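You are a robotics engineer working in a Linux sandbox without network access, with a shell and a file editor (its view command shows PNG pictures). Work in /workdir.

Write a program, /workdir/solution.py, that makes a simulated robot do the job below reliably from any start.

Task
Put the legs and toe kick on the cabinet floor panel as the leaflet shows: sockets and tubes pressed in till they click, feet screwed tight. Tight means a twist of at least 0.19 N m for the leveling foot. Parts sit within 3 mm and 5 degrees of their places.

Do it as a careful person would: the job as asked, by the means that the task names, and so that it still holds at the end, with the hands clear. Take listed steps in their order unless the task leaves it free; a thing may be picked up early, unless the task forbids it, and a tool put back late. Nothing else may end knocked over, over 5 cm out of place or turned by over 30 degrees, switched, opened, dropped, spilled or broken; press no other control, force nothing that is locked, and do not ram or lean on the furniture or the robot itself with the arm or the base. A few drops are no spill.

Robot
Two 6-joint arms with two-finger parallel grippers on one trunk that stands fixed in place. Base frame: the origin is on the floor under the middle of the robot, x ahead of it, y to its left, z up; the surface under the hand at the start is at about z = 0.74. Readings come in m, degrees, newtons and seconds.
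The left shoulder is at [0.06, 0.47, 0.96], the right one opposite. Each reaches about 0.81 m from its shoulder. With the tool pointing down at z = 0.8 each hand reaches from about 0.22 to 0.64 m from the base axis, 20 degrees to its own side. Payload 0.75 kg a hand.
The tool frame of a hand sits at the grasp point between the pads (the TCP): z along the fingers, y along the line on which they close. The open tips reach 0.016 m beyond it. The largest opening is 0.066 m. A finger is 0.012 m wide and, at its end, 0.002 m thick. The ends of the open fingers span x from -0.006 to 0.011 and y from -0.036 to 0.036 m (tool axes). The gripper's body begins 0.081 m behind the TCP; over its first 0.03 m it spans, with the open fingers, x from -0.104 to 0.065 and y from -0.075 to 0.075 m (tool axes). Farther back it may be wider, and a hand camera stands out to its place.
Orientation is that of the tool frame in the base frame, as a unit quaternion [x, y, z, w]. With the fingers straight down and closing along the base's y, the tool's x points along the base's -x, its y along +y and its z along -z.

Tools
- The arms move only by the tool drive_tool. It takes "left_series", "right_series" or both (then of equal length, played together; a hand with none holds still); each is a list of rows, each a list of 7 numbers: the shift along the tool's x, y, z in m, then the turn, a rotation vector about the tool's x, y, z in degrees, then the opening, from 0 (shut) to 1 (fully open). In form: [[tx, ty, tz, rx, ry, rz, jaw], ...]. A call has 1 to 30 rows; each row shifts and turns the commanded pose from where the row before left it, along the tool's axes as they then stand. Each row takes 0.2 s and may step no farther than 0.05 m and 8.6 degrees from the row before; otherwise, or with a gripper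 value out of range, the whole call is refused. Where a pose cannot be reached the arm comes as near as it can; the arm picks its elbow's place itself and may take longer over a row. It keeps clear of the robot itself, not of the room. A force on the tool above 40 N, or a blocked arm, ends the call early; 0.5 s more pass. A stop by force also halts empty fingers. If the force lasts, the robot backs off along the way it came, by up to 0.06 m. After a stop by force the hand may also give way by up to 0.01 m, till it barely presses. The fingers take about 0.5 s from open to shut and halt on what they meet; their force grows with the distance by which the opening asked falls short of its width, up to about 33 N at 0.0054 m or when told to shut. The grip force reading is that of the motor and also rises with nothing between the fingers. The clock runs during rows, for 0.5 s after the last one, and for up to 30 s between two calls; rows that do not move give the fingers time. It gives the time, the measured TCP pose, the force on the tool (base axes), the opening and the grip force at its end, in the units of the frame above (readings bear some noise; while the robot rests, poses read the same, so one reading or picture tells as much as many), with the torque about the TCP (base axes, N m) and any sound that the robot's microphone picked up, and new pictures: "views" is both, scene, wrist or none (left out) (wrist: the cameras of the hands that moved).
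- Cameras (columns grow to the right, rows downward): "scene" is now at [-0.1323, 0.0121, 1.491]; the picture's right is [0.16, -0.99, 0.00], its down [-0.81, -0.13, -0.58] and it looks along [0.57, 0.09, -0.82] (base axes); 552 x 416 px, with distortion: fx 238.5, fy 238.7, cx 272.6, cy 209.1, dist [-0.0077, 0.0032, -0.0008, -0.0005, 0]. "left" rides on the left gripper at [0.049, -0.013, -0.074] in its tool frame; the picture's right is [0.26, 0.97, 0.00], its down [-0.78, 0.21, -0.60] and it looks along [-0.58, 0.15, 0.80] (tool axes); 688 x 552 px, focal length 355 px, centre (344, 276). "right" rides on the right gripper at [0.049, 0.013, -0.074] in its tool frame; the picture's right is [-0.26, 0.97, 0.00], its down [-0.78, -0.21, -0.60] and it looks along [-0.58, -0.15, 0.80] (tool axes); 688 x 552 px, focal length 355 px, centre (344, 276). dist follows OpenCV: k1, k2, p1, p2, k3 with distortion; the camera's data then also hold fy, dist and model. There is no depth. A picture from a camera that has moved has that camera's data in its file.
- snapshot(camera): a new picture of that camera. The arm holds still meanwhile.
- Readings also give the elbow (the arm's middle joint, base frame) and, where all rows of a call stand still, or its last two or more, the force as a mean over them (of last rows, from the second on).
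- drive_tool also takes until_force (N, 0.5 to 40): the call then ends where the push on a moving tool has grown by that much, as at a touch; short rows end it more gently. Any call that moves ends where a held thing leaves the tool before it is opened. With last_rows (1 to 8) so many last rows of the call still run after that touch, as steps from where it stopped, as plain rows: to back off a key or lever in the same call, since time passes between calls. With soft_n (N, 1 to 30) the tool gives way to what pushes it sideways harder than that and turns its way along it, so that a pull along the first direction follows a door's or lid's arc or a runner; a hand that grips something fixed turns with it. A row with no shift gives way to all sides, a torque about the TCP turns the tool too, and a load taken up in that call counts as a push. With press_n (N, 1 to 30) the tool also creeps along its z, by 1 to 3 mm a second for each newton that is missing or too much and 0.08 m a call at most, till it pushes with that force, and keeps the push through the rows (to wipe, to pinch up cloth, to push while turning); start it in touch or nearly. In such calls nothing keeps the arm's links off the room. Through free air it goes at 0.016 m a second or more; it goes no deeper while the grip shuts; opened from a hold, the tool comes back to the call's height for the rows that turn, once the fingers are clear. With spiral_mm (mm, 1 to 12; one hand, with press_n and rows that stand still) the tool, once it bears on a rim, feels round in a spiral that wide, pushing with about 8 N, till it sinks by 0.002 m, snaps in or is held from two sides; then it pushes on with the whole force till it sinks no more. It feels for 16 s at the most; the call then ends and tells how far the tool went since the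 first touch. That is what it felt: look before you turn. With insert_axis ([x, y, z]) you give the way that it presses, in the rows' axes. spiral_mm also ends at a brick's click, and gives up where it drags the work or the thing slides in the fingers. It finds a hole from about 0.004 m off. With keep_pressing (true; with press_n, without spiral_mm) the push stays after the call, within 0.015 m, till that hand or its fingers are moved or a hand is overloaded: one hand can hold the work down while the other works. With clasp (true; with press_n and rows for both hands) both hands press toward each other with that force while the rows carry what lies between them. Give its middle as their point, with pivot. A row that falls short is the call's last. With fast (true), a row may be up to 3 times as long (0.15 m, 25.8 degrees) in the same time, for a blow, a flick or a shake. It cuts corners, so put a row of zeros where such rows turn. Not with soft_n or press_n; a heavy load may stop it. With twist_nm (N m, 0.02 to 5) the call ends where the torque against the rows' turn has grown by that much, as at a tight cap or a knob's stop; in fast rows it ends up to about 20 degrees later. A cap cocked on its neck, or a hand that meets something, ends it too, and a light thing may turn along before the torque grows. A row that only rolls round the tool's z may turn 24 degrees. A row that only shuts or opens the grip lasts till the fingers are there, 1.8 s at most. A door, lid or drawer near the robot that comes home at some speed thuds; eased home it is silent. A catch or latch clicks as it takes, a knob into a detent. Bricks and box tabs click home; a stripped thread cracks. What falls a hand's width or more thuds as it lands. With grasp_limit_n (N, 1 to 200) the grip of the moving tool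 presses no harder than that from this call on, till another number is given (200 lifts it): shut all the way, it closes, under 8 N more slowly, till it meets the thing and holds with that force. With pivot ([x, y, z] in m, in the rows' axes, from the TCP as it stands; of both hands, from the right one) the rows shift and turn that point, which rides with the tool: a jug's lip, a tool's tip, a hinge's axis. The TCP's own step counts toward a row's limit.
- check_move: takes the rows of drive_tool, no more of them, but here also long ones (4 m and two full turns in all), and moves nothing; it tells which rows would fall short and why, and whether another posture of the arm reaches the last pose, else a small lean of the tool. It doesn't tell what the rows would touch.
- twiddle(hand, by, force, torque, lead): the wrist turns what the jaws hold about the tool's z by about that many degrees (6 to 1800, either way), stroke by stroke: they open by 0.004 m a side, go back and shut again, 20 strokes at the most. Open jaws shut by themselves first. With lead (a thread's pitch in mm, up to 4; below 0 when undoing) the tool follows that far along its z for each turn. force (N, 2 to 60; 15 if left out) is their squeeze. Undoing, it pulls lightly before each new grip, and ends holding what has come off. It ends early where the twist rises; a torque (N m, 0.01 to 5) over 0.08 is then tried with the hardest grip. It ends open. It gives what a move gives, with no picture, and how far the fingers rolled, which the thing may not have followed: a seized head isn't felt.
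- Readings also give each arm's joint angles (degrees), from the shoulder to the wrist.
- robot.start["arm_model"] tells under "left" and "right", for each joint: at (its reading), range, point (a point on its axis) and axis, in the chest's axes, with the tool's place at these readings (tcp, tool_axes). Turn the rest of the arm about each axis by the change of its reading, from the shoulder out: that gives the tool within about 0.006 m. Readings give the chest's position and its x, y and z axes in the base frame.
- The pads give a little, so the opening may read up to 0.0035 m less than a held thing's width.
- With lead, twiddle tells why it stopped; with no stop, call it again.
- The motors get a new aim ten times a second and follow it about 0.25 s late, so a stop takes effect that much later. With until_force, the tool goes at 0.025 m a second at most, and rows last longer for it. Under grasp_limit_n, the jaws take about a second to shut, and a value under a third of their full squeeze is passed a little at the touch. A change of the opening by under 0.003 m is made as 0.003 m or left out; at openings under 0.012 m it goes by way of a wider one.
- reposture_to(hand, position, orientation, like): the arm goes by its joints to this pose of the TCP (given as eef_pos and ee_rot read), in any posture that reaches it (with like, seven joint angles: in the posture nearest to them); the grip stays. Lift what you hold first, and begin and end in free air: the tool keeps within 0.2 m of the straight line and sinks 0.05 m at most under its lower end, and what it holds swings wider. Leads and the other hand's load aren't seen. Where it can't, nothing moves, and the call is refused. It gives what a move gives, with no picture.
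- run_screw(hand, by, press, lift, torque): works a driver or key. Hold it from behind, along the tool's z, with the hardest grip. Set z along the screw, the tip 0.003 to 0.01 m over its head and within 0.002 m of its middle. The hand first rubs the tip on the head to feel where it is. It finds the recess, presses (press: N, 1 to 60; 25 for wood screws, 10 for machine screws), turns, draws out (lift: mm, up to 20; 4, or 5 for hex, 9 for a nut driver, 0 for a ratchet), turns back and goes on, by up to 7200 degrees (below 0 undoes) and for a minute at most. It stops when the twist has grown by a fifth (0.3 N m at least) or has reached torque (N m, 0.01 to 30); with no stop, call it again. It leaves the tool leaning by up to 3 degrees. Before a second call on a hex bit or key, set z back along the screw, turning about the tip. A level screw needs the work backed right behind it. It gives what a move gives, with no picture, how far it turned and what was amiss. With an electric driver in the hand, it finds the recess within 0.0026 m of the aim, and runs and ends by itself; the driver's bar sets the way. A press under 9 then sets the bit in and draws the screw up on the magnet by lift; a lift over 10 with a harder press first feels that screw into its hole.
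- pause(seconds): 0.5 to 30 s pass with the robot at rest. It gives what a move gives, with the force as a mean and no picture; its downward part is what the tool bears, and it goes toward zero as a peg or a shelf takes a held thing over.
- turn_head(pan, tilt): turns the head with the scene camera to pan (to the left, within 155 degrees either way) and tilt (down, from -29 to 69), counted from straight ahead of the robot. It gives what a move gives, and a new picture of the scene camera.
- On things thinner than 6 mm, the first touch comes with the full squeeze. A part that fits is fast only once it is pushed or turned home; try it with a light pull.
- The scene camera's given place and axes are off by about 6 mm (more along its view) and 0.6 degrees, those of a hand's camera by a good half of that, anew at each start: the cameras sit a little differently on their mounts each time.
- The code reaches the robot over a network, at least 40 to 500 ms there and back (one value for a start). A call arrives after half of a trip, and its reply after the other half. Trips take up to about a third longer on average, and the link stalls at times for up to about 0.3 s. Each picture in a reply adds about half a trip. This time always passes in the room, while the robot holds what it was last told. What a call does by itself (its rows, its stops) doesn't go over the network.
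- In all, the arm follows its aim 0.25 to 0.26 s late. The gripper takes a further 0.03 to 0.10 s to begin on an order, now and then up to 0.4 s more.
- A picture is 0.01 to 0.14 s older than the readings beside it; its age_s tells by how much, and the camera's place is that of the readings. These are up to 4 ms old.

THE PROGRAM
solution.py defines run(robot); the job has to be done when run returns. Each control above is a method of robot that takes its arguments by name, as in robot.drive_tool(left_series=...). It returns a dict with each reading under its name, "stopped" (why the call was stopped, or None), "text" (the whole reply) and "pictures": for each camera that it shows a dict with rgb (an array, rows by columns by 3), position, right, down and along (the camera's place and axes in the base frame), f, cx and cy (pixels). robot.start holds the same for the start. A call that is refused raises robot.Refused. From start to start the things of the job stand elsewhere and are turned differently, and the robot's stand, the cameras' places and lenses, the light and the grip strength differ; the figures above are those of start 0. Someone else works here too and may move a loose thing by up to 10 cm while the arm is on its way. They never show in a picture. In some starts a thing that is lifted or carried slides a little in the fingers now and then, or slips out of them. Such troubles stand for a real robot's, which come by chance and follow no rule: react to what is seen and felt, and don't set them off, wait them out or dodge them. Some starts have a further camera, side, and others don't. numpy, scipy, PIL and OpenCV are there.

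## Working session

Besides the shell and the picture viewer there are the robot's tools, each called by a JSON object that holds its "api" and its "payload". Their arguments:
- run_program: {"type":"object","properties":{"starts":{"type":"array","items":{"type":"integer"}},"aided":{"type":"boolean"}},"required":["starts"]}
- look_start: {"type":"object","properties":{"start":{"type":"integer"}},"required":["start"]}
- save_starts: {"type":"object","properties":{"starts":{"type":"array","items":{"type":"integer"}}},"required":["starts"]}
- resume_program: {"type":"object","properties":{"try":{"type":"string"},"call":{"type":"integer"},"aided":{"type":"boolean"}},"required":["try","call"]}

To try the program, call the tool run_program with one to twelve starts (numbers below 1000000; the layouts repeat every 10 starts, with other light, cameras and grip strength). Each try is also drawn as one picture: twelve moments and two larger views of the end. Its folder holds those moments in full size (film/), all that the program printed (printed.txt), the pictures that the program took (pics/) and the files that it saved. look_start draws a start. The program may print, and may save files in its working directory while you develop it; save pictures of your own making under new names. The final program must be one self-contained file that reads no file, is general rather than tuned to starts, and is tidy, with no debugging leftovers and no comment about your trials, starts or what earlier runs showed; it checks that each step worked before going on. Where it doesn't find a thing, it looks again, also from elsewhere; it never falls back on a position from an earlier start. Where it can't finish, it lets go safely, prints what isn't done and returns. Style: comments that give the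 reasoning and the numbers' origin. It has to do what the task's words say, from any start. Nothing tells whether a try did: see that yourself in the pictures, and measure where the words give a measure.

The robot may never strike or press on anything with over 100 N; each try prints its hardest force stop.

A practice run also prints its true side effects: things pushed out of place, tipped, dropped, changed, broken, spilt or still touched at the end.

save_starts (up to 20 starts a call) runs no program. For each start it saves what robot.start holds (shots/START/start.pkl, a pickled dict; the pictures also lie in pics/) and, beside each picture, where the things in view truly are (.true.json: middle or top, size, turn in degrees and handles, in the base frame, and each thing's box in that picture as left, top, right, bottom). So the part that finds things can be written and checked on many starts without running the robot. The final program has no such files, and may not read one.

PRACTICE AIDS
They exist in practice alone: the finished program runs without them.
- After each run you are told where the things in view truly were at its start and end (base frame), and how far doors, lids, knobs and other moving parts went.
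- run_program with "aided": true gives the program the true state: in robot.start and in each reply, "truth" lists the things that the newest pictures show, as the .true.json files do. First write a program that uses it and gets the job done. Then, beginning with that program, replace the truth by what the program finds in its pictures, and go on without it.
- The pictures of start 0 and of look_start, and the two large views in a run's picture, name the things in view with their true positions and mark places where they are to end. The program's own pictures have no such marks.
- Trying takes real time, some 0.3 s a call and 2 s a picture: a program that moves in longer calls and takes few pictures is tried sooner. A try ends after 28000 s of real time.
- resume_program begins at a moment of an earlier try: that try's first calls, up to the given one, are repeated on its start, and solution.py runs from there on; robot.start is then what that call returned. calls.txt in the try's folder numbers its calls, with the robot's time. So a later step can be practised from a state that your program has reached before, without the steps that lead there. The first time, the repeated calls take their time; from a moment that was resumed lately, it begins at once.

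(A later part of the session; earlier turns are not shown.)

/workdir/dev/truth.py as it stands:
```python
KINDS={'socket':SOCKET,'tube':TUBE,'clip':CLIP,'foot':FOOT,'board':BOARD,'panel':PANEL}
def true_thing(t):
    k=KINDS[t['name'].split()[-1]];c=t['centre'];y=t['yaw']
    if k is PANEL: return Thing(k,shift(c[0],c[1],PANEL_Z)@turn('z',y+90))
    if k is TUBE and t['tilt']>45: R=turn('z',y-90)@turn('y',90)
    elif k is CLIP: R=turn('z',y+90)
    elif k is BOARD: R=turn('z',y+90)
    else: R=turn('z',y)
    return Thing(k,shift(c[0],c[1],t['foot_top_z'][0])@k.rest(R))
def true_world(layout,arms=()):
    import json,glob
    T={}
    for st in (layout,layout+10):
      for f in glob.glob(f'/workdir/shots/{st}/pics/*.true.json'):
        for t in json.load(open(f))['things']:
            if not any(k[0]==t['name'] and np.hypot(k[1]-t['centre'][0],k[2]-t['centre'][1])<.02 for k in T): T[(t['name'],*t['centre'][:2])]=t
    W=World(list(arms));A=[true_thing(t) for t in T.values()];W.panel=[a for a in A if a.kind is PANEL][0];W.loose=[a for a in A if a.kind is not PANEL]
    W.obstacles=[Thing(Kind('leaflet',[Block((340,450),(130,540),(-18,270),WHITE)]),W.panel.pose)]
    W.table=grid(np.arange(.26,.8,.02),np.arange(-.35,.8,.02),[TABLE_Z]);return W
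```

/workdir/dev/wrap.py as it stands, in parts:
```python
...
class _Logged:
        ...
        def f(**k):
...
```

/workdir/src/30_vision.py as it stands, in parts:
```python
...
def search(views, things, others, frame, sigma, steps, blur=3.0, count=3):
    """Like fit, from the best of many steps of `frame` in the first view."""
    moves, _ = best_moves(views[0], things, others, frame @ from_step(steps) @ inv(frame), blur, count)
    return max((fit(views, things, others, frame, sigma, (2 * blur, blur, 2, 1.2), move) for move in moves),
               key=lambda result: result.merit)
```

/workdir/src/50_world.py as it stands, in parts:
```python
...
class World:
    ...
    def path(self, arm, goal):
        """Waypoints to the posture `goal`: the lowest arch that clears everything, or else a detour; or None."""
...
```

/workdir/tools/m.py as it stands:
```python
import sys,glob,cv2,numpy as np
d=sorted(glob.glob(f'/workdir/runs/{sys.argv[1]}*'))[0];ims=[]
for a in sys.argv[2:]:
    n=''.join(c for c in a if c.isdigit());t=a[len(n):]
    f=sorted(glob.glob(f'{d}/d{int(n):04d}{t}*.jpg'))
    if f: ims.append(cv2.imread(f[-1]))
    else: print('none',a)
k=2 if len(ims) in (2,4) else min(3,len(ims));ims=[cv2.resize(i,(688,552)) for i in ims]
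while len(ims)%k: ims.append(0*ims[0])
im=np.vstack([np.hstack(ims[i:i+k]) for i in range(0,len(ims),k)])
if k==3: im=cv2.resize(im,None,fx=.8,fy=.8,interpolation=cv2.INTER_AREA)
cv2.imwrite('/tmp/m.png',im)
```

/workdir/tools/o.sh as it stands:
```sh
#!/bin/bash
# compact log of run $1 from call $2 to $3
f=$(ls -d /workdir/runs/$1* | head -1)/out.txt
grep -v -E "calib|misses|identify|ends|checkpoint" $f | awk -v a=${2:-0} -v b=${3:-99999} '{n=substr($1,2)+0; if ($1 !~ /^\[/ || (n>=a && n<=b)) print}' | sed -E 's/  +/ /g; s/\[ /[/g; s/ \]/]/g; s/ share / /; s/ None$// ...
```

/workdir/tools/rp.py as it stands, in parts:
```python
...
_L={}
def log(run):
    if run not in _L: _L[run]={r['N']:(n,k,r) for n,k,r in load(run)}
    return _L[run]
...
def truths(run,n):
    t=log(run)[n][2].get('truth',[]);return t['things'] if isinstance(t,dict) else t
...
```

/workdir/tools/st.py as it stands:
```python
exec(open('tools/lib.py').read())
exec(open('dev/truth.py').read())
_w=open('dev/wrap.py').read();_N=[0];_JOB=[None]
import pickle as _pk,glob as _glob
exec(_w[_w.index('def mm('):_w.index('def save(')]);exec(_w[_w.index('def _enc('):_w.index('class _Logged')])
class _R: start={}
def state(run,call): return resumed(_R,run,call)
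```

```bash
cd /workdir; grep true runs/023_start21/out.txt | sed -n '$p' | cut -c1-250;  grep -E "^\[1084" runs/023_start21/out.txt | grep true | cut -c1-250; grep -E "^\[1127" runs/023_start22/out.txt | grep true| cut -c1-250; python3 tools/m.py 023_start21 1084part 1069held; tools/o.sh 023_start29 | grep -E "==|TROUB" | tail -12; grep true runs/023_start29/out.txt | tail -1 | cut -c1-250
```

```text
[1100 1963s]    true ('panel', [0.422, 0.199, 0.749], -90, 0) ('clip', [0.348, 0.065, 0.803], -90, 0) ('board', [0.315, 0.2, 0.807], -90, 0)
[1084 1944s]    true ('panel', [0.422, 0.199, 0.749], -90, 0) ('clip', [0.348, 0.065, 0.803], -90, 0) ('board', [0.315, 0.2, 0.807], -90, 0)
[1127 1994s]    true ('panel', [0.41, 0.128, 0.749], -93, 0) ('clip', [0.329, -0.002, 0.803], -93, 0) ('clip', [0.343, 0.267, 0.803], -91, 0) ('board', [0.302, 0.135, 0.807], -93, 0)
[500 848s] == the foot at the rear left left 2.4 True 0.0 tilts 10.0 10.0
[644 1060s] == the foot at the front right left 3.4 True 0.0 tilts 30.0 30.0
[752 1227s] == the foot at the front left right 4.6 False 0.0 tilts 10.0 10.0
[767 1254s] == the foot at the front left left 0.0 True 0.0 tilts 0.0 0.0
[882 1432s] TROUBLE no hand can get there
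[888 1447s] TROUBLE no hand can get there
[895 1463s] TROUBLE no hand can get there
[901 1478s] TROUBLE no hand can get there
[908 1494s] TROUBLE no hand can get there
[914 1510s] TROUBLE no hand can get there
 trace("TROUBLE", trouble)
 if _TR[0]>=MAX_TROUBLE: raise RuntimeError('too many troubles')
[914 1510s]    true ('panel', [0.349, 0.36, 0.749], -88, 0) ('clip', [0.27, 0.494, 0.803], -92, 0) ('clip', [0.277, 0.224, 0.803], -88, 0) ('board', [0.559, 0.377, 0.789], -90, 0)
```

View /tmp/m.png

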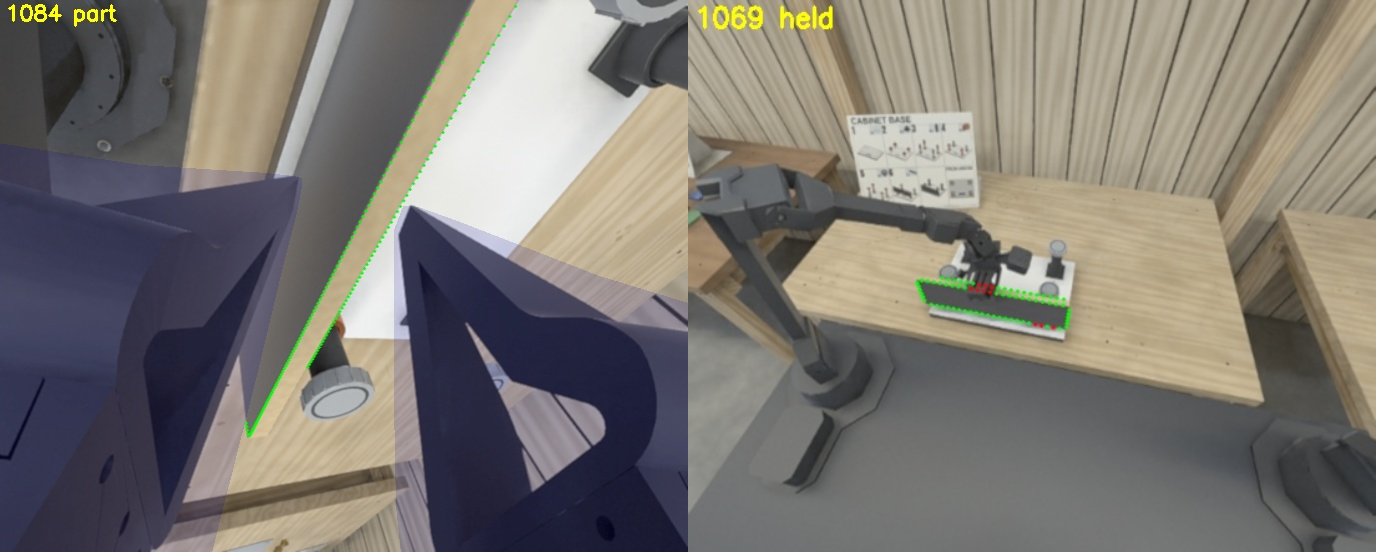

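```bash
cd /workdir; for s in 23 24 26; do n=$(grep -E "can't be seen from above" runs/023_start$s/out.txt | head -1 | sed -E 's/\[([0-9]+).*/\1/'); echo "--- $s $n"; tools/o.sh 023_start$s $((n-32)) $((n+14)) | grep -v -E "^ [a-zA-Z~^]|^$|Trace|During|Trouble:|Runtime| head | seat |descend" | cut -c1-130 | awk '!s[$0]++' | tail -24; done
```

```text
--- 23 440
[411 697s] stroke 3.5 4 32 33 0.12 [6.8 -6.4 3.3] [0.5 -0.2 8.3]
[415 702s] true sock t0 [0.747, 0.786] foot [0.483, 0.091, 0.847] y79 
[415 702s] part foot 0.87 n 335 [0.2 -0.1 -1.8 -0. 0.1 -0.]
[433 732s] stroke 1.7 4 32 33 0.31 [8.7 -5.2 0.2] [6.1 4.9 4.1]
[437 737s] true sock t13 [0.748, 0.802] foot [0.524, 0.094, 0.852] y-81 
[437 737s] part foot 0.04 n 11 [0.3 -0.1 17.8 0.1 -0.1 0.]
[440 744s] true sock t13 [0.748, 0.804] foot [0.518, 0.101, 0.853] y-81 
[440 744s] part foot 0.13 n 28 [3.5 2.5 -18.8 -0.4 0.9 -0.1]
[440 744s] TROUBLE the foot can't be seen from above
[444 752s] true sock t13 [0.748, 0.804] foot [0.518, 0.101, 0.853] y-81 
[444 752s] panel [(242, 0.86), (70, 0.54)]
[444 752s] board [(59, 0.99)]
[446 758s] true sock t13 [0.748, 0.804] foot [0.518, 0.101, 0.853] y-81 
[446 758s] part foot 0.10 n 25 [5.5 2.6 1.3 -1. 0.6 0.4]
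[449 770s] true sock t13 [0.748, 0.804] foot [0.518, 0.101, 0.853] y-81 
[449 770s] part foot 0.13 n 30 [-0.2 -0.4 -12. 0.2 0.1 -0.1]
[452 782s] true sock t13 [0.748, 0.804] foot [0.518, 0.101, 0.853] y-81 
[452 782s] part foot 0.07 n 15 [3.2 -0.2 -2.7 0.1 0.8 0.1]
[452 782s] TROUBLE the foot at the rear right is not in its place
--- 24 765
[735 1377s] stroke 3.2 4 32 33 0.05 [0.7 -1.5 0.2] [1.2 1.2 2.]
[739 1383s] true sock t1 [0.748, 0.788] foot [0.345, 0.091, 0.848] y-179 [-91.0]
[739 1383s] part foot 0.82 n 359 [-2.8 -1.2 0.8 0.7 -1.9 0.]
[746 1397s] stroke 4.1 6 32 33 0.24 [-1.1 1. -0.7] [-2.8 -0. 6.]
[750 1402s] true sock t1 [0.748, 0.788] foot [0.347, 0.091, 0.847] y26 [-89.0]
[750 1402s] part foot 0.81 n 353 [1.4 -0.4 -2.2 0.2 0.8 -0.]
[758 1418s] stroke 1.9 6 15 33 -0.01 [1.7 -1.2 4.4] [0.8 4.1 3.1]
[762 1423s] part foot 0.06 n 17 [-0.3 1. -3.5 -0.1 -0. 0.]
[765 1430s] true sock t12 [0.748, 0.802] foot [0.381, 0.091, 0.852] y30 [-80.0]
[765 1430s] part foot 0.10 n 25 [1.3 0.9 -12.3 -0.2 0.3 0.1]
[765 1430s] TROUBLE the foot can't be seen from above
[769 1438s] true sock t12 [0.748, 0.802] foot [0.381, 0.091, 0.852] y30 [-80.0]
[769 1438s] panel [(177, 0.8), (63, 0.55)]
[769 1438s] board [(52, 1.0)]
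[771 1444s] true sock t12 [0.748, 0.802] foot [0.381, 0.091, 0.852] y30 [-80.0]
[771 1444s] part foot 0.06 n 14 [3.4 2.1 1.8 -0.7 0.8 0.1]
[773 1449s] true sock t12 [0.748, 0.802] foot [0.381, 0.091, 0.852] y30 [-80.0]
[773 1449s] part foot 0.29 n 74 [4.4 0.1 19.4 -2.9 -0.9 -1.1]
[775 1454s] true sock t12 [0.748, 0.802] foot [0.381, 0.091, 0.852] y30 [-80.0]
[775 1454s] part foot 0.06 n 13 [1.5 1.1 -5.9 -0.1 1.3 0.2]
[775 1454s] TROUBLE the foot at the front right is not in its place
[779 1463s] true sock t12 [0.748, 0.802] foot [0.381, 0.091, 0.852] y30 [-80.0]
[779 1463s] panel [(182, 0.8), (57, 0.54)]
[779 1463s] board [(52, 1.0)]
--- 26 787
[756 1313s] true sock t0 [0.747, 0.786] foot [0.5, 0.289, 0.848] y28 
[756 1313s] part foot 0.87 n 362 [1.4 -0.2 -2.1 -0.1 0.8 -0.]
[769 1334s] stroke 2.4 4 32 33 0.11 [-1.8 1.5 0.3] [1.2 1.9 3.1]
[773 1339s] true sock t0 [0.747, 0.786] foot [0.5, 0.289, 0.846] y149 
[773 1339s] part foot 0.87 n 356 [0.3 -0.1 -1.8 -0. 0.2 -0.]
[780 1351s] stroke 0.6 4 15 16 0.02 [-1.2 1.2 0.5] [-0.5 3.1 5.8]
[784 1356s] true sock t10 [0.747, 0.795] foot [0.52, 0.303, 0.849] y112 
[784 1356s] part foot 0.25 n 68 [-1.5 0.5 13.9 2.2 2.3 1.]
[787 1361s] true sock t10 [0.747, 0.795] foot [0.52, 0.302, 0.849] y112 
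[787 1361s] part foot 0.08 n 20 [-4.1 -1.5 3.4 0.4 -1.4 0.]
[787 1361s] TROUBLE the foot can't be seen from above
[789 1363s] TROUBLE the left arm has no free way
[791 1365s] TROUBLE the left arm has no free way
[793 1368s] TROUBLE the left arm has no free way
[795 1370s] TROUBLE the left arm has no free way
[795 1370s] real 2393 cpu 66
```

```bash
cd /workdir; cat > tools/strokes.py <<'E'
import re,sys,glob
for d in sorted(glob.glob(f'/workdir/runs/{sys.argv[1]}*')):
    yaw=None;st=None;line='';tt=[]
    for l in open(d+'/out.txt'):
        l=re.sub(r'\s+',' ',l).replace('[ ','[').replace(' ]',']')
        if '] screw ' in l:
            if line: print(line)
            line=d[-7:]+' '+l.split('] ')[0][1:].split()[0]+' '+' '.join(l.split()[3:])+':'
        m=re.search(r'stroke (\S+) (\d+) (\d+) (\d+) (\S+) \[(.*?)\] \[(.*?)\]',l)
        if m: st=m
        m=re.search(r'sock t(\d+) \[(\S+), (\S+)\] foot \[.*, (\S+)\] y(\S+)',l)
        if m:
            y=int(m[5])
            if st and yaw is not None:
                cmd=int(st[3])*7.5;did=(yaw-y+20)%360-20;f=[float(x) for x in st[6].split()];p=[float(x) for x in st[7].split()]
                if float(st[1])<float(sys.argv[2]) or int(m[1])>0 or cmd-did>25: line+=f' ({st[1]} s{st[2]} {cmd:.0f}/{did} T{st[5]} F{(f[0]**2+f[1]**2)**.5:.0f} d{(p[0]**2+p[1]**2)**.5:.0f}'+(f' TILT{m[1]}' if m[1]!='0' else '')+')'
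                st=None
            yaw=y
        m=re.search(r'tighten (\S+)',l)
        if m: tt.append(m[1])
        elif tt: line+=f' tighten{len(tt)}:'+','.join(tt[:1]+tt[1:][-2:]);tt=[]
    if line: print(line)
E
python3 tools/strokes.py 023 2.5 | cut -c1-420
```

```text
start21 349 left 17: (6.3 s6 120/120 T0.14 F10 d5 TILT1) (5.0 s6 120/122 T0.16 F9 d6 TILT1) (4.2 s6 120/120 T0.15 F12 d4 TILT1) (1.3 s6 120/120 T0.2 F3 d4 TILT1) (0.4 s6 82/18 T0.31 F10 d3 TILT1) tighten3:0.36,0.41,0.72
start21 652 left 33: (7.9 s4 240/237 T0.1 F2 d2 TILT1) (6.1 s4 240/238 T0.12 F2 d2 TILT1) (4.2 s4 240/239 T0.07 F2 d2 TILT1) (2.0 s4 240/230 T0.17 F0 d3 TILT1) (0.3 s4 75/18 T0.13 F2 d3) (-0.1 s4 60/0 T0.09 F2 d7 TILT2) tighten1:0.65
start21 787 left 33: (1.7 s4 240/234 T0.24 F0 d3) (-0.2 s4 60/16 T0.2 F2 d4 TILT1) tighten1:0.52
start21 953 left 33: (1.8 s4 240/229 T0.23 F1 d1) (-0.2 s4 60/16 T0.15 F2 d1) tighten2:0.44,0.53
start22 365 right 15: (2.0 s6 105/104 T0.09 F10 d6) (1.0 s6 105/105 T0.35 F12 d4) (0.3 s6 75/4 T0.22 F9 d2) (0.0 s6 60/8 T0.12 F7 d5 TILT1) tighten1:0.46
start22 715 left 33: (12.6 s4 240/239 T0.09 F2 d1 TILT1) (10.4 s4 240/240 T0.03 F2 d1 TILT1) (2.1 s4 240/235 T0.3 F1 d2) (0.2 s4 68/10 T0.05 F3 d4 TILT1) tighten1:0.61
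start22 830 left 33: (2.3 s4 240/239 T0.1 F5 d3) (0.2 s4 68/28 T0.08 F1 d1) (-0.1 s4 60/0 T0.13 F0 d9 TILT2) tighten1:0.61
start22 998 left 33: (1.7 s4 240/236 T0.33 F3 d1) (-0.2 s4 60/10 T0.12 F1 d2 TILT1) tighten1:0.54
start23 345 left 33: (1.7 s4 240/160 T0.31 F10 d8 TILT13)
start24 355 left 33: (12.5 s4 240/235 T0.11 F1 d1 TILT1) (10.2 s4 240/238 T0.09 F7 d0 TILT1) (8.0 s4 240/220 T0.08 F8 d3 TILT1) (6.2 s4 240/226 T0.12 F4 d3 TILT1) (4.2 s4 240/240 T0.1 F9 d1 TILT1) (2.4 s4 240/228 T0.11 F3 d4 TILT1) (0.4 s4 90/69 T0.04 F9 d2 TILT1) (0.0 s4 60/0 T0.2 F1 d2) (-0.2 s4 60/0 T0.13 F15 d11 TILT2) tighten1:0.63
start24 538 left 33: (13.0 s4 240/239 T0.09 F4 d1 TILT1) (11.0 s4 240/239 T0.12 F2 d2 TILT2) (8.8 s4 240/233 T0.1 F3 d2 TILT2) (6.7 s4 240/238 T0.14 F1 d2 TILT2) (4.5 s4 240/239 T0.12 F3 d1 TILT1) (2.7 s4 240/238 T0.3 F3 d2 TILT1) (0.7 s4 120/14 T0.14 F1 d1 TILT1) tighten1:0.72
start24 650 left 33: (13.3 s4 240/239 T0.09 F1 d2 TILT1) (9.9 s4 240/239 T0.1 F1 d3 TILT1) (7.9 s4 240/236 T0.08 F1 d4 TILT1) (5.9 s4 240/224 T0.06 F3 d4 TILT2) (3.7 s4 112/111 T-0.03 F3 d4 TILT2) (3.2 s4 240/237 T0.05 F2 d2 TILT1) (4.1 s6 240/155 T0.24 F1 d3 TILT1) (1.9 s6 112/-4 T-0.01 F2 d4 TILT12)
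start25 448 right 18: (11.9 s4 8/8 T0.05 F6 d4 TILT1) (10.1 s6 128/128 T0.14 F11 d5 TILT1) (7.0 s8 128/127 T0.1 F14 d8 TILT1) (6.0 s8 128/127 T0.1 F13 d4 TILT1) (5.0 s8 128/127 T0.14 F12 d9 TILT1) (3.8 s8 128/128 T0.11 F12 d5 TILT1) (2.7 s8 128/127 T0.13 F12 d7 TILT1) (1.7 s8 128/126 T0.12 F11 d9 TILT1) (0.6 s8 105/68 T0.32 F8 d7) (-0.1 s8 60/1 T0.27 F9 d5 TILT1) tighten1:0.48
start25 782 left 33: (0.3 s4 68/23 T0.25 F3 d2) tighten3:0.41,0.33,0.45
start25 901 right 33: (2.3 s4 240/239 T0.15 F0 d2) (0.4 s4 82/27 T0.19 F0 d3 TILT2) tighten1:0.71
start25 1032 left 33: (1.9 s4 240/233 T0.23 F1 d0) (0.1 s4 60/14 T0.1 F3 d2 TILT1) tighten1:0.6
start26 363 left 14: (7.6 s4 98/97 T0.13 F12 d4 TILT1) (7.0 s4 98/98 T0.15 F9 d6 TILT1) (5.9 s4 98/98 T0.11 F8 d6 TILT1) (5.3 s4 98/95 T0.13 F12 d7 TILT1) (4.4 s4 98/98 T0.12 F9 d8 TILT1) (3.6 s4 98/99 T0.1 F3 d7 TILT1) (2.9 s4 98/97 T0.12 F9 d8 TILT1) (1.8 s4 98/97 T0.11 F10 d6 TILT1) (1.3 s4 98/95 T0.13 F10 d7 TILT1) (0.5 s4 98/75 T0.11 F9 d10 TILT1) (-0.1 s4 60/8 T0.17 F7 d4 TILT1) tighten2:0.43,0.57
start26 691 left 33: (6.4 s4 240/236 T0.12 F2 d3 TILT1) (2.4 s4 240/239 T0.11 F2 d2) (0.6 s4 112/37 T0.02 F2 d3 TILT10)
start29 398 left 33: (2.3 s4 240/237 T0.31 F4 d2) (0.3 s4 68/14 T0.11 F0 d1) tighten1:0.66
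start29 518 left 33: (12.2 s4 240/236 T0.13 F1 d1 TILT1) (10.1 s4 240/237 T0.11 F1 d1 TILT1) (8.1 s4 240/238 T0.12 F1 d2 TILT1) (6.2 s4 240/239 T0.15 F1 d2 TILT1) (4.3 s4 240/239 T0.07 F1 d2 TILT1) (2.4 s4 240/238 T0.15 F1 d2 TILT1) (0.3 s4 75/29 T0.16 F2 d2 TILT1) tighten1:0.65
start29 664 left 33: (1.8 s4 240/230 T0.09 F2 d1) (-0.1 s4 60/10 T0.15 F0 d2) tighten2:0.35,0.45
start29 787 left 33: (12.2 s4 240/238 T0.12 F1 d1 TILT1) (9.5 s4 240/238 T0.12 F3 d1 TILT1) (7.7 s4 240/240 T0.12 F0 d1 TILT1) (5.8 s4 240/238 T0.12 F1 d1 TILT1) (3.8 s4 240/238 T0.13 F0 d1 TILT1) (1.9 s4 240/236 T0.34 F3 d2 TILT1) (-0.0 s4 60/12 T0.06 F1 d1 TILT1) tighten1:0.59
```

```bash
cd /workdir; cat > tools/pushes.py <<'E'
import re,sys,glob
for d in sorted(glob.glob(f'/workdir/runs/{sys.argv[1]}*')):
    kind='';last=None;out=[]
    for l in open(d+'/out.txt'):
        m=re.search(r'== the (\w+)',l)
        if m and m[1]!=kind: kind=m[1];out.append('|'+kind)
        m=re.search(r'push (\d+) \[(.*?)\] \[(.*?)\] (.*)',l)
        if m: last=f"{m[1]}({float(m[3].split()[2]):.0f}){'s' if 'snap' in m[4] else ''}{'X' if 'stopped' in m[4] else ''}"
        elif last: out.append(last);last=None
    print(d[-2:],' '.join(out)[:330])
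E
python3 tools/pushes.py 023; tools/o.sh 023_start28 78 175 | grep -v -E " seat |held|at grasp|gripped" | cut -c1-130 | head -50
```

```text
20 |socket 24(25)s 30(26)s 18(18)s 30(31)s |tube 18(20)s 18(21)s 24(30)s 18(22)s |clip
21 |socket 24(23)s 18(18)s 18(22)s 18(18)s |tube 18(23)s 24(29)s 24(28)s 18(23)s |clip |foot 24(33) 24(31) 24(33) 24(37) |board
22 |socket 30(32) 36(0)sX 24(24)s 24(25)s 24(24)s |tube 24(28)s 18(20)s 24(29)s 24(25)s |clip |foot 24(29) 24(28) 24(30) 24(32) |board
23 |socket 24(26)s 30(30)s 24(23)s 24(14)s |tube 24(28)s 18(17)s 18(22)s 24(29)s |clip |foot
24 |socket 30(33)s 24(22)s 24(28)s 24(22)s |tube 18(20)s 18(21)s 18(19)s 24(29)s |clip |foot 24(29) 24(28)
25 |socket 30(30) 30(26)s 24(24)s 30(27)s |tube 24(28)s 24(25)s 24(28)s 24(24)s |clip |foot 24(32) 24(29) 24(30) 24(30) |board
26 |socket 30(31)s 30(31)s 24(26)s 18(20)s |tube 18(22)s 24(30)s 24(31)s 24(30)s |clip |foot 24(29)
27 |socket
28 |socket 24(24)s 30(26) 36(31)X 36(1)X 36(39) 36(22)X 36(1)X 36(1)X 36(15)X 36(1)X 36(2)X 36(3)X 36(3)X 36(1)X 30(0)X 36(36) 36(17)X 36(1)X 36(1)X 36(18)X 36(1)X 36(23)X
29 |socket 30(28)s 30(30)s 30(27)s 24(15)s |tube 18(21)s 30(27) 18(23)s 18(21)s 24(29)s |clip |foot 24(28) 24(27) 24(34) 24(25)
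[85 208s] over [0.3 0.5 6.4 0. 0. 0.]
[87 211s] wiggle [-0.3 0.7 -2.9 0.2 -0.1 0.1] [-0.7 -0.1 5.5]
[88 212s] wiggle [-0.1 0.7 -5.3 0. 0. 0.4] [2.6 -1.1 9.6]
[89 214s] push 12 [0.4421 0.287 0.7864] [2.5 -2. 12.3]
[90 215s] push 18 [0.4425 0.2869 0.7847] [2.1 -1.9 19.1]
[91 217s] push 24 [0.4423 0.2873 0.7829] [3. -2.2 24.9]
[92 218s] push 30 [0.4427 0.2865 0.7807] [6.9 -3.7 25.6]
[96 224s] part socket 0.76 n 128 [-0.6 0.2 1.1 -0.1 -1.1 -0.]
[96 224s] off [-0.2 0.2 1.1 1.1 0. -0.]
[98 225s] part socket 0.81 n 147 [-0. -0.1 0. -0.3 -0.4 0.1]
[104 235s] descend [-0.8 -0.1 0.7 0. 0. 0.] [-2.1 1. 0.2]
[106 239s] push 12 [0.4453 0.2849 0.7791] [1.5 -0.5 16.3]
[107 241s] push 18 [0.4455 0.2851 0.7786] [1.4 -1.4 22.5]
[108 242s] push 24 [0.4456 0.2851 0.7784] [0.9 0.4 28.7]
[109 244s] push 30 [0.4456 0.2852 0.7783] [1.4 0.1 34.5]
[110 245s] push 36 [0.4451 0.2864 0.7784] [1.3 0.9 30.6] stopped in row 4 (left hand): the force on the tool passed i
[114 250s] part socket 0.79 n 121 [0.4 -0. -0.8 0.1 1.1 -0.]
[114 250s] off [-0. 0. 0.4 0.6 0. 0.]
[116 252s] part socket 0.75 n 98 [-0.1 0.1 0.1 0.1 0.2 -0.]
[116 252s] off [-0.2 0.1 0.5 0.3 0. 0.]
[118 254s] part socket 0.77 n 122 [-0.1 -0.2 0.1 0. 0.1 -0.1]
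[124 264s] descend [0.1 -0.4 1. 0. 0. 0.] [1.1 0.2 -0.1]
[126 268s] push 12 [0.4449 0.2851 0.7784] [1.6 -0.1 17.7]
[127 270s] push 18 [0.4451 0.2851 0.7783] [1.2 -0.4 25.1]
[128 272s] push 24 [0.4451 0.2852 0.7783] [2.2 -0.5 29.7]
[129 273s] push 30 [0.4451 0.2853 0.7783] [2. -0.4 37.8]
[130 275s] push 36 [0.4452 0.2852 0.7789] [-1.1 1. 0.7] stopped in row 4 (left hand): the force on the tool passed i
[134 280s] part socket 0.78 n 120 [0.2 0.1 -0.2 0.1 0.1 0.]
[134 280s] off [-0.2 0. 0.3 0.2 0. -0.]
[136 282s] part socket 0.70 n 104 [-0.3 0.1 0.4 0.1 -0. 0.]
[136 282s] off [-0.5 0.2 0.7 0.1 0. -0.]
[138 284s] part socket 0.78 n 124 [0.3 -0. -0.5 -0. 0. -0.]
[144 293s] descend [-2.1 0.6 2.4 0. 0. 0.] [-1.5 0.8 -1.6]
[149 301s] descend [-1.2 -0.7 1.6 0. 0. 0.] [-2.9 1.8 -2.]
[151 306s] push 12 [0.4452 0.2847 0.7785] [1.3 0.2 15.1]
[152 307s] push 18 [0.4453 0.2847 0.7784] [3.9 -0.9 22.1]
[153 308s] push 24 [0.4453 0.2847 0.7783] [1.9 0.6 25.1]
[154 310s] push 30 [0.4453 0.2847 0.7783] [2.9 0.8 31.8]
[155 312s] push 36 [0.4454 0.2848 0.7782] [3. 0.4 39.]
[159 318s] part socket 0.77 n 124 [0. -0.1 0. 0. 0. 0.]
[159 318s] off [-0.1 0.1 0.2 0.1 0. 0.]
[161 320s] part socket 0.82 n 138 [0.7 -0. -0.7 -0.5 0. 0.]
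[161 320s] off [0.5 -0.1 -0.5 0.5 0. 0.]
[163 322s] part socket 0.78 n 124 [-0.8 0. 0.9 0.2 -0. -0.]
[169 332s] descend [-1. 0.9 1.2 0. 0. 0.] [-1.5 0.5 -0.7]
[171 336s] push 12 [0.4452 0.2854 0.7785] [3.1 -1.6 17.]
[172 338s] push 18 [0.4452 0.2854 0.7785] [1.8 -0.4 22.7]
[173 339s] push 24 [0.4453 0.2854 0.7784] [2.8 -1.7 27.8]
[174 341s] push 30 [0.4453 0.2855 0.7783] [2.8 0.1 35.8]
[175 342s] push 36 [0.4448 0.2861 0.7785] [1. 0.8 22.5] stopped in row 4 (left hand): the force on the tool passed i
```

```bash
cd /workdir; cat > /tmp/a.py <<'E'
exec(open('/workdir/tools/rp.py').read())
for s in (28,22,25,29,24):
    L=log(f'023_start{s}');print(s,[(n,r['heard']) if r['heard']!='snap' else n for n,(_,k,r) in L.items() if r.get('heard')])
    _L.clear()
L=log('023_start28')
for n in range(104,107): print(n,L[n][2]['left_ft_force'],L[n][2]['left_eef_pos'],L[n][2].get('heard'))
print([t for t in truths('023_start28',114) if 'socket' in t['name']][:3])
E
python3 /tmp/a.py | cut -c1-700
```

```text
28 [70, 105]
22 [93, 117, 139, 163, 188, 224, 247, 298]
25 [165, 188, 211, 236, 278, 315, 340, 379]
29 [73, 95, 120, 143, 196, 254, 293, 331]
24 [73, 96, 130, 153, 175, 213, 248, 286, (975, 'pop')]
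104 [-2.1, 1.0, 0.2] [0.4456, 0.2935, 0.806] None
105 [-1.8, -1.4, 8.6] [0.4475, 0.2925, 0.7797] snap
106 [1.5, -0.5, 16.3] [0.4471, 0.2927, 0.7783] None
[{'name': 'leg socket', 'centre': [0.312, 0.412, 0.759], 'size': [0.056, 0.056, 0.039], 'yaw': -110.0, 'tilt': 0, 'foot_top_z': [0.74, 0.779]}, {'name': 'leg socket', 'centre': [0.359, 0.526, 0.759], 'size': [0.056, 0.056, 0.039], 'yaw': 109.0, 'tilt': 0, 'foot_top_z': [0.74, 0.779]}, {'name': 'leg socket', 'centre': [0.443, 0.297, 0.767], 'size': [0.056, 0.056, 0.039], 'yaw': 88.0, 'tilt': 0, 'foot_top_z': [0.747, 0.786]}]
```

```bash
cd /workdir; cat > tools/odd.py <<'E'
# unusual lines of a batch: low shares and big corrections
import re,sys,glob
for d in sorted(glob.glob(f'/workdir/runs/{sys.argv[1]}*')):
    out=[]
    for l in open(d+'/out.txt'):
        if 'TROUBLE' in l and len(sys.argv)>2: break
        m=re.search(r'\[(\d+) .*\] (held|take|seat|part) (\w*) share (\S+) n (\d+) \[(.*?)\]',l)
        if m:
            v=[float(x) for x in m[6].split()];s=float(m[4]);t=max(map(abs,v[:3]));r=max(map(abs,v[3:5] if m[3] in('tube','foot') else v[3:]))
            if s<.55 or t>(4.5 if m[2]=='held' else 7) or (r>6 and m[2]!='part'): out.append(f'{m[1]}{m[2]}-{m[3]} {s} {t:.0f}mm {r:.0f}d')
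    print(d.split('start')[1],'; '.join(out)[:400])
E
python3 tools/odd.py 023; tools/o.sh 023_start26 | grep -B12 -A3 "panel is not" | head -20 | cut -c1-120
```

```text
20 271take-tube 0.95 9mm 0d; 397take-clip 0.52 1mm 4d
21 
22 
23 437seat- 0.75 20mm 3d; 437part-foot 0.04 18mm 0d; 440part-foot 0.13 19mm 1d; 446part-foot 0.1 6mm 1d; 449part-foot 0.13 12mm 0d; 452part-foot 0.07 3mm 1d; 551seat- 0.54 2mm 0d; 930seat- 0.52 1mm 0d; 942seat- 0.5 1mm 0d; 952seat- 0.45 0mm 0d; 964seat- 0.43 0mm 0d
24 762seat- 0.66 19mm 3d; 762part-foot 0.06 4mm 0d; 765part-foot 0.1 12mm 0d; 771seat- 0.51 1mm 0d; 771part-foot 0.06 3mm 1d; 773part-foot 0.29 19mm 3d; 775part-foot 0.06 6mm 1d; 875held-foot 0.82 2mm 21d; 969seat- 0.53 1mm 0d; 979part-foot 0.16 5mm 1d; 981part-foot 0.16 3mm 1d; 983part-foot 0.15 3mm 1d; 986seat- 0.41 1mm 0d; 1071part-foot 0.06 5mm 1d; 1073part-foot 0.16 4mm 0d; 1076seat- 0.47 0mm 0d
25 136take-socket 0.12 6mm 2d; 414held-clip 0.74 1mm 6d; 1089seat- 0.53 1mm 1d; 1139take-board 0.52 1mm 0d
26 154seat- 0.0 0mm 0d; 784seat- 0.63 19mm 3d; 784part-foot 0.25 14mm 2d; 787part-foot 0.08 4mm 1d
27 
28 
29 
[140 297s] push 18 [0.3644 0.2857 0.7803] [1.8 -1.4 19.8] snap
[144 302s] seat 0.97 n 291 [0. 0. -0.4 0. 0. 0.1]
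[144 302s] part socket 0.88 n 209 [0.1 0.2 1.3 -0.1 0.7 0.1]
[144 302s] off [-0.2 0.2 1.3 0.7 0. 0.1]
[144 302s] DONE the socket at the front left
[144 302s] == the tube at the rear right right 10.3 True 0.0 tilts 30.0 60.0
[147 312s] take tube 0.99 n 166 [0.1 -0.6 -0.6 -0. -0.1 0.]
[149 315s] at grasp [-0.2 0.2 0.8 -0.1 0.1 0.2] [1.3 -0.2 1.8]
[150 317s] gripped 0.03 [1.4 1.3 3.4]
[152 318s] held tube 1.00 n 163 [0.1 0.2 -0.6 -0.4 0.6 0.1]
[154 322s] held tube 0.90 n 85 [-0.1 0. -0.1 0.1 0.3 -0.]
[154 322s] seat 0.00 n 0 [0. 0. 0. 0. 0. 0.]
[154 322s] TROUBLE the panel is not where it was
[157 328s] held tube 0.99 n 162 [-0. 0. 0.1 -0.2 -0.4 -0.]
[159 331s] down [-0. -0.3 -0.5 -0.1 0.2 -0.] [-5.3 -5.3 4.7]
[163 339s] panel [(94, 0.64), (210, 0.94)]
```

```bash
cd /workdir; python3 tools/m.py 023_start26 154held 784seat 787part; tools/o.sh 023_start26 163 230 | grep -E "==|seat|TROU" | cut -c1-120; cat src/30_vision.py | sed -n 75,212p
```

```text
[163 339s] == the tube at the rear right right 10.4 True 0.0 tilts 30.0 60.0
[173 356s] seat 0.88 n 152 [-0.6 0.7 -0.3 -0.1 0. -0.1]
[186 376s] seat 0.90 n 379 [-0.2 -1.8 0.2 0. 0.1 -0.2]
[186 376s] == the tube at the rear left right 12.1 False 0.0 tilts 0.0 0.0
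[199 398s] == the tube at the rear left left 7.8 True 0.0 tilts 30.0 60.0
[209 420s] seat 0.85 n 75 [-0.5 -0.2 0.8 -0. -0. 0.1]
[223 440s] seat 0.75 n 92 [-0. 0.6 -0. 0. -0. -0.]
[223 440s] == the tube at the front right right 11.7 False 0.0 tilts 30.0 60.0
 trace("TROUBLE", trouble)
 if _TR[0]>=MAX_TROUBLE: raise RuntimeError('too many troubles')
    normals: np.ndarray     # across the edge, in the picture
    change: np.ndarray      # of the colour along the normal

    @property
    def trust(self):
        """Faint edges, as between two black faces, come and go with the light."""
        return np.clip(norm(self.change) / 130, 0, 1) ** 1.5


def expected_edges(view, things, others=(), spacing=3.0):
    """The visible edges of `things`, about `spacing` pixels apart."""
    pieces = []
    for thing in things:
        eye = apply(inv(thing.pose), view.eye[None])[0]
        step = spacing * norm(thing.middle - view.eye) / view.focal[0]
        pieces += [(apply(thing.pose, points), along @ thing.pose[:3, :3].T)
                   for solid in thing.kind.solids for points, along in solid.edges(eye, step)]
    points, along = map(np.concatenate, zip(*pieces))
    keep = view.shows(view.project(points))
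    points, along = points[keep], along[keep]
    rays, reach = unit(points - view.eye), norm(points - view.eye)
    across = unit(np.cross(rays, along)) * 0.8 / view.focal[0]
    depth, colour, owner = cast(view.eye, unit(np.concatenate([rays, rays + across, rays - across])), [*things, *others])
    depth, colour, owner = depth.reshape(3, -1), colour.reshape(3, -1, 3), owner.reshape(3, -1)
    pixels = view.project(points)
    tangents = unit(view.project(points + 1e-4 * along) - pixels)
    normals = tangents[:, ::-1] * [1, -1]
    normals *= np.sign(np.sum(normals * (view.project(points + across * reach[:, None]) - pixels), 1))[:, None]
    # Close under a thing, its shadow takes about half of the table's light.
    colour *= np.where(owner < 0, np.clip(0.55 + (points[:, 2] - TABLE_Z) / 0.05, 0.55, 1), 1)[..., None]
    change = colour[1] - colour[2]
    # Two faces of one colour differ by their light alone, which the hand's shadow may even out.
    plain = (owner[1] == owner[2]) & (norm(unit(colour[1]) - unit(colour[2])) < 1e-3)
    change[plain] = unit(change[plain]) * np.minimum(norm(change[plain]), 55)[:, None]
    keep = (depth[0] > reach - 0.0004) & (norm(change) > 20) & (norm(np.cross(rays, along)) > 0.25)
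    # A block's hidden and seen edges may coincide in the picture: keep one of them.
    keep[keep] &= np.isin(np.arange(keep.sum()), np.unique(np.round(pixels[keep]), axis=0, return_index=True)[1])
    return Edges(points[keep], normals[keep], change[keep])


def find_edges(view, edges, scale):
    """For each point, how far along its normal the picture has such an edge (NaN: none)."""
    if not len(edges.points):
        return np.zeros(0)
    offsets = span(2 * scale + 2, 0.5)
    pixels = view.project(edges.points)[:, None] + offsets[:, None] * edges.normals[:, None]
    sideways = edges.normals[:, None, ::-1] * [1, -1]
    light = sum(cv2.remap(view.light, (pixels + k * sideways).astype(np.float32), None, cv2.INTER_LINEAR,
                          borderMode=cv2.BORDER_REPLICATE) for k in (-1.2, 0, 1.2)) / 3

    def rise(profile):
        """Over 2 pixels, as a share of the expected change."""
        level = np.einsum("nsc,nc->ns", profile, edges.change) / norm(edges.change)[:, None] ** 2
        return level[:, 4:] - level[:, :-4]

    steep, strength, offsets = rise(light), rise(255 * light ** (1 / GAMMA))[:, 1:-1], offsets[3:-3]
    left, mid, right = steep[:, :-2], steep[:, 1:-1], steep[:, 2:]
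    peak = (mid > left) & (mid >= right) & (strength > 0.1) & ~lookup(view.hidden, pixels[:, 3:-3])
    merit = peak * np.minimum(strength, 0.6) * np.exp(-0.5 * (offsets / scale) ** 2)
    best = np.arange(len(merit)), merit.argmax(1)
    fine = 0.25 * (left[best] - right[best]) / np.minimum(left[best] - 2 * mid[best] + right[best], -1e-12)
    return np.where(merit[best] > 0, offsets[best[1]] + fine, np.nan)


@dataclass
class Fit:
    move: np.ndarray        # takes the things to where they are seen
    found: float            # edge points that the pictures confirm, weighed by their trust
    sought: float
    spread: np.ndarray      # standard errors, along and about the frame's axes

    @property
    def share(self):
        return self.found / max(self.sought, 1)

    @property
    def merit(self):
        return self.found - 0.7 * (self.sought - self.found)


def fit(views, things, others, frame, sigma, scales=(4, 2, 1.2), start=np.eye(4)):
    """Move `things` as one body so that their edges meet those in the views.

    `sigma` tells how far they may be off along and about the axes of `frame`;
    `scales` are the search widths of the rounds, in pixels."""
    sigma = np.asarray(sigma, float)
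    step = to_step(inv(frame) @ start @ frame)
    for scale in scales:
        here = frame @ from_step(step)
        moved = [thing.moved(here @ inv(frame)) for thing in things]
        slopes, gaps, trusts = [], [], []
        for view in views:
            edges = expected_edges(view, moved, others)
            pixels = view.project(edges.points)
            pull = np.stack([np.sum((view.project(edges.points + 1e-5 * axis) - pixels) * edges.normals, 1)
                             for axis in frame[:3, :3].T], 1) / 1e-5
            lever = (edges.points - here[:3, 3]) @ frame[:3, :3]
            slopes.append(np.hstack([pull, np.radians(np.cross(lever, pull))]))
            gaps.append(find_edges(view, edges, scale))
            trusts.append(edges.trust)
        gap, trust = np.concatenate(gaps), np.concatenate(trusts)
        seen = ~np.isnan(gap)
        J, gap = np.concatenate(slopes)[seen] * sigma, gap[seen]
        change = np.zeros(6)
        for width in np.array([2, 1, 0.6, 0.4, 0.4]) * scale:
            # Neighbouring points err together, so each counts as good to a pixel only.
            weight = trust[seen] * (1 + ((gap - J @ change) / width) ** 2) ** -2 / max(1, scale / 2) ** 2
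            information = J.T @ (J * weight[:, None]) + np.eye(6)
            change = np.linalg.solve(information, J.T @ (gap * weight) - step / sigma)
        step = step + change * sigma
    return Fit(frame @ from_step(step) @ inv(frame), trust[seen] @ (np.abs(gap - J @ change) < scale * 0.8), trust.sum(),
               np.sqrt(np.diag(inv(information))) * sigma)


def best_moves(view, things, others, moves, blur, count):
    """Those of many small moves that lay the things' edges best on the picture's, and how well."""
    edges = expected_edges(view, things, others, spacing=2 * blur)
    if not len(edges.points):
        return moves[:1], [0.0]
    smooth = view.blurred(blur)
    pixels = view.project(apply(moves, edges.points))
    step = blur * edges.normals
    rise = np.sum((lookup(smooth, pixels + step) - lookup(smooth, pixels - step)) * unit(edges.change), -1)
    merit = (np.clip(rise / norm(edges.change), -0.4, 0.4) - 0.12) * view.shows(pixels) @ edges.trust
    chosen = []
    for index in np.argsort(-merit)[:300]:
        if all(norm(pixels[index] - pixels[other]).mean() > 2 * blur for other in chosen):
            chosen.append(index)
        if len(chosen) == count:
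            break
    return moves[chosen], merit[chosen]


def search(views, things, others, frame, sigma, steps, blur=3.0, count=3):
    """Like fit, from the best of many steps of `frame` in the first view."""
    moves, _ = best_moves(views[0], things, others, frame @ from_step(steps) @ inv(frame), blur, count)
    return max((fit(views, things, others, frame, sigma, (2 * blur, blur, 2, 1.2), move) for move in moves),
               key=lambda result: result.merit)
```

View /tmp/m.png

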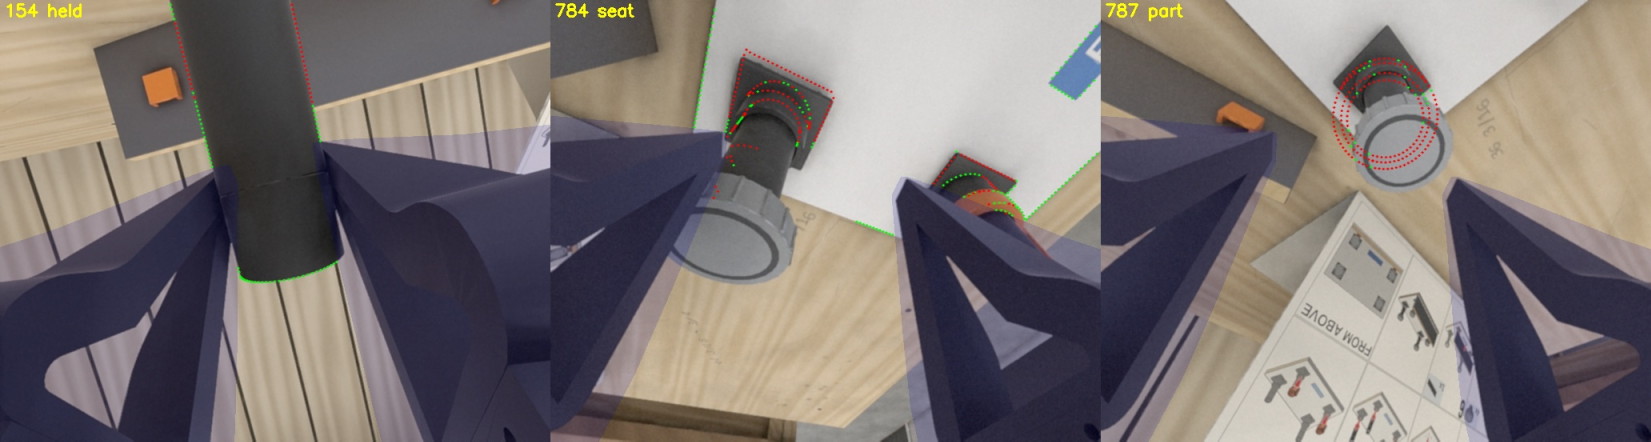

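```bash
cd /workdir; cat tools/ed.py; cp -r src /tmp/src_023; cat > /tmp/e.py <<'E'
import sys;sys.path.insert(0,'/workdir/tools')
from ed import *
E
sed -n 1,74p src/30_vision.py | grep -n -E "def |class " ; cat tools/p3.py | head -40
```

```text
def edit(f,*pairs):
    s=open(f).read()
    for a,b in pairs:
        assert a in s,(f,a)
        s=s.replace(a,b)
    open(f,'w').write(s)
def between(f,a,b,new):
    s=open(f).read();i=s.index(a);j=s.index(b,i) if b else len(s)
    open(f,'w').write(s[:i]+new+s[j:])
10:class View:
13:    def __init__(self, picture, pose):
25:    def eye(self):
28:    def project(self, points):
40:    def shows(self, pixels, border=4):
46:def lookup(image, pixels):
52:def cast(eye, rays, things):
72:class Edges:
exec(open('tools/st.py').read())
def trace(*w): print('   ',*w)
def job(lay):
    S=pickle.load(open(f'shots/{lay}/start.pkl','rb'));R=type('R',(),dict(start=S,Refused=KeyError))();J=Job(R);W=J.world=true_world(lay,J.arms)
    L=load(f'015_start{lay}');J.link.readings.update(L[-1][2]);p=pic(L[-1][2],'scene');v=View(p,camera_pose(p));T=find_panel(v,[]);v.pose=W.panel.pose@inv(T)@v.pose;find_room(v,W);W.head=v.pose
    corners = np.concatenate([apply(thing.pose, thing.kind.corners) for thing in W.known()]);seen = np.zeros(IN_REACH.shape, bool)
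    seen[tuple(np.round((corners - MAP[0, 0])[:, :2] / CELL).astype(int).T)] = True
    W.table = MAP[::5, ::5][(grown(hull(seen), -0.02) & grown(W.top, -0.04))[::5, ::5]]
    def take(c): W.loose.remove(c.part);J.c=c;J.n+=1
    J.take=take;J.set_down=lambda a,p:W.loose.append(replace(J.c.part,pose=p));J.install=lambda c,s:W.fitted.append(replace(s));J.n=0
    def finish(s,a):
        if s.kind is FOOT: print('    strokes',[(len(t),angle(t[0,:3,2],-UP).round() if len(t) else 0) for t in [screw_stroke(W,a,W.panel.pose@s.pose) for a in J.arms]])
        return True
    J.finish=finish;J.aim_clip=lambda *a:0;return J
def checkpoint(J): pass
if __name__=='__main__':
  for lay in map(int,sys.argv[1:]):
    t=time.time();J=job(lay);print('LAYOUT',lay)
    try:
        while J.done<15: J.done+=J.advance(SEATS[J.done])
    except Trouble as e: print('FAIL',e)
    print('carries',J.n,'%.0fs'%(time.time()-t))
```

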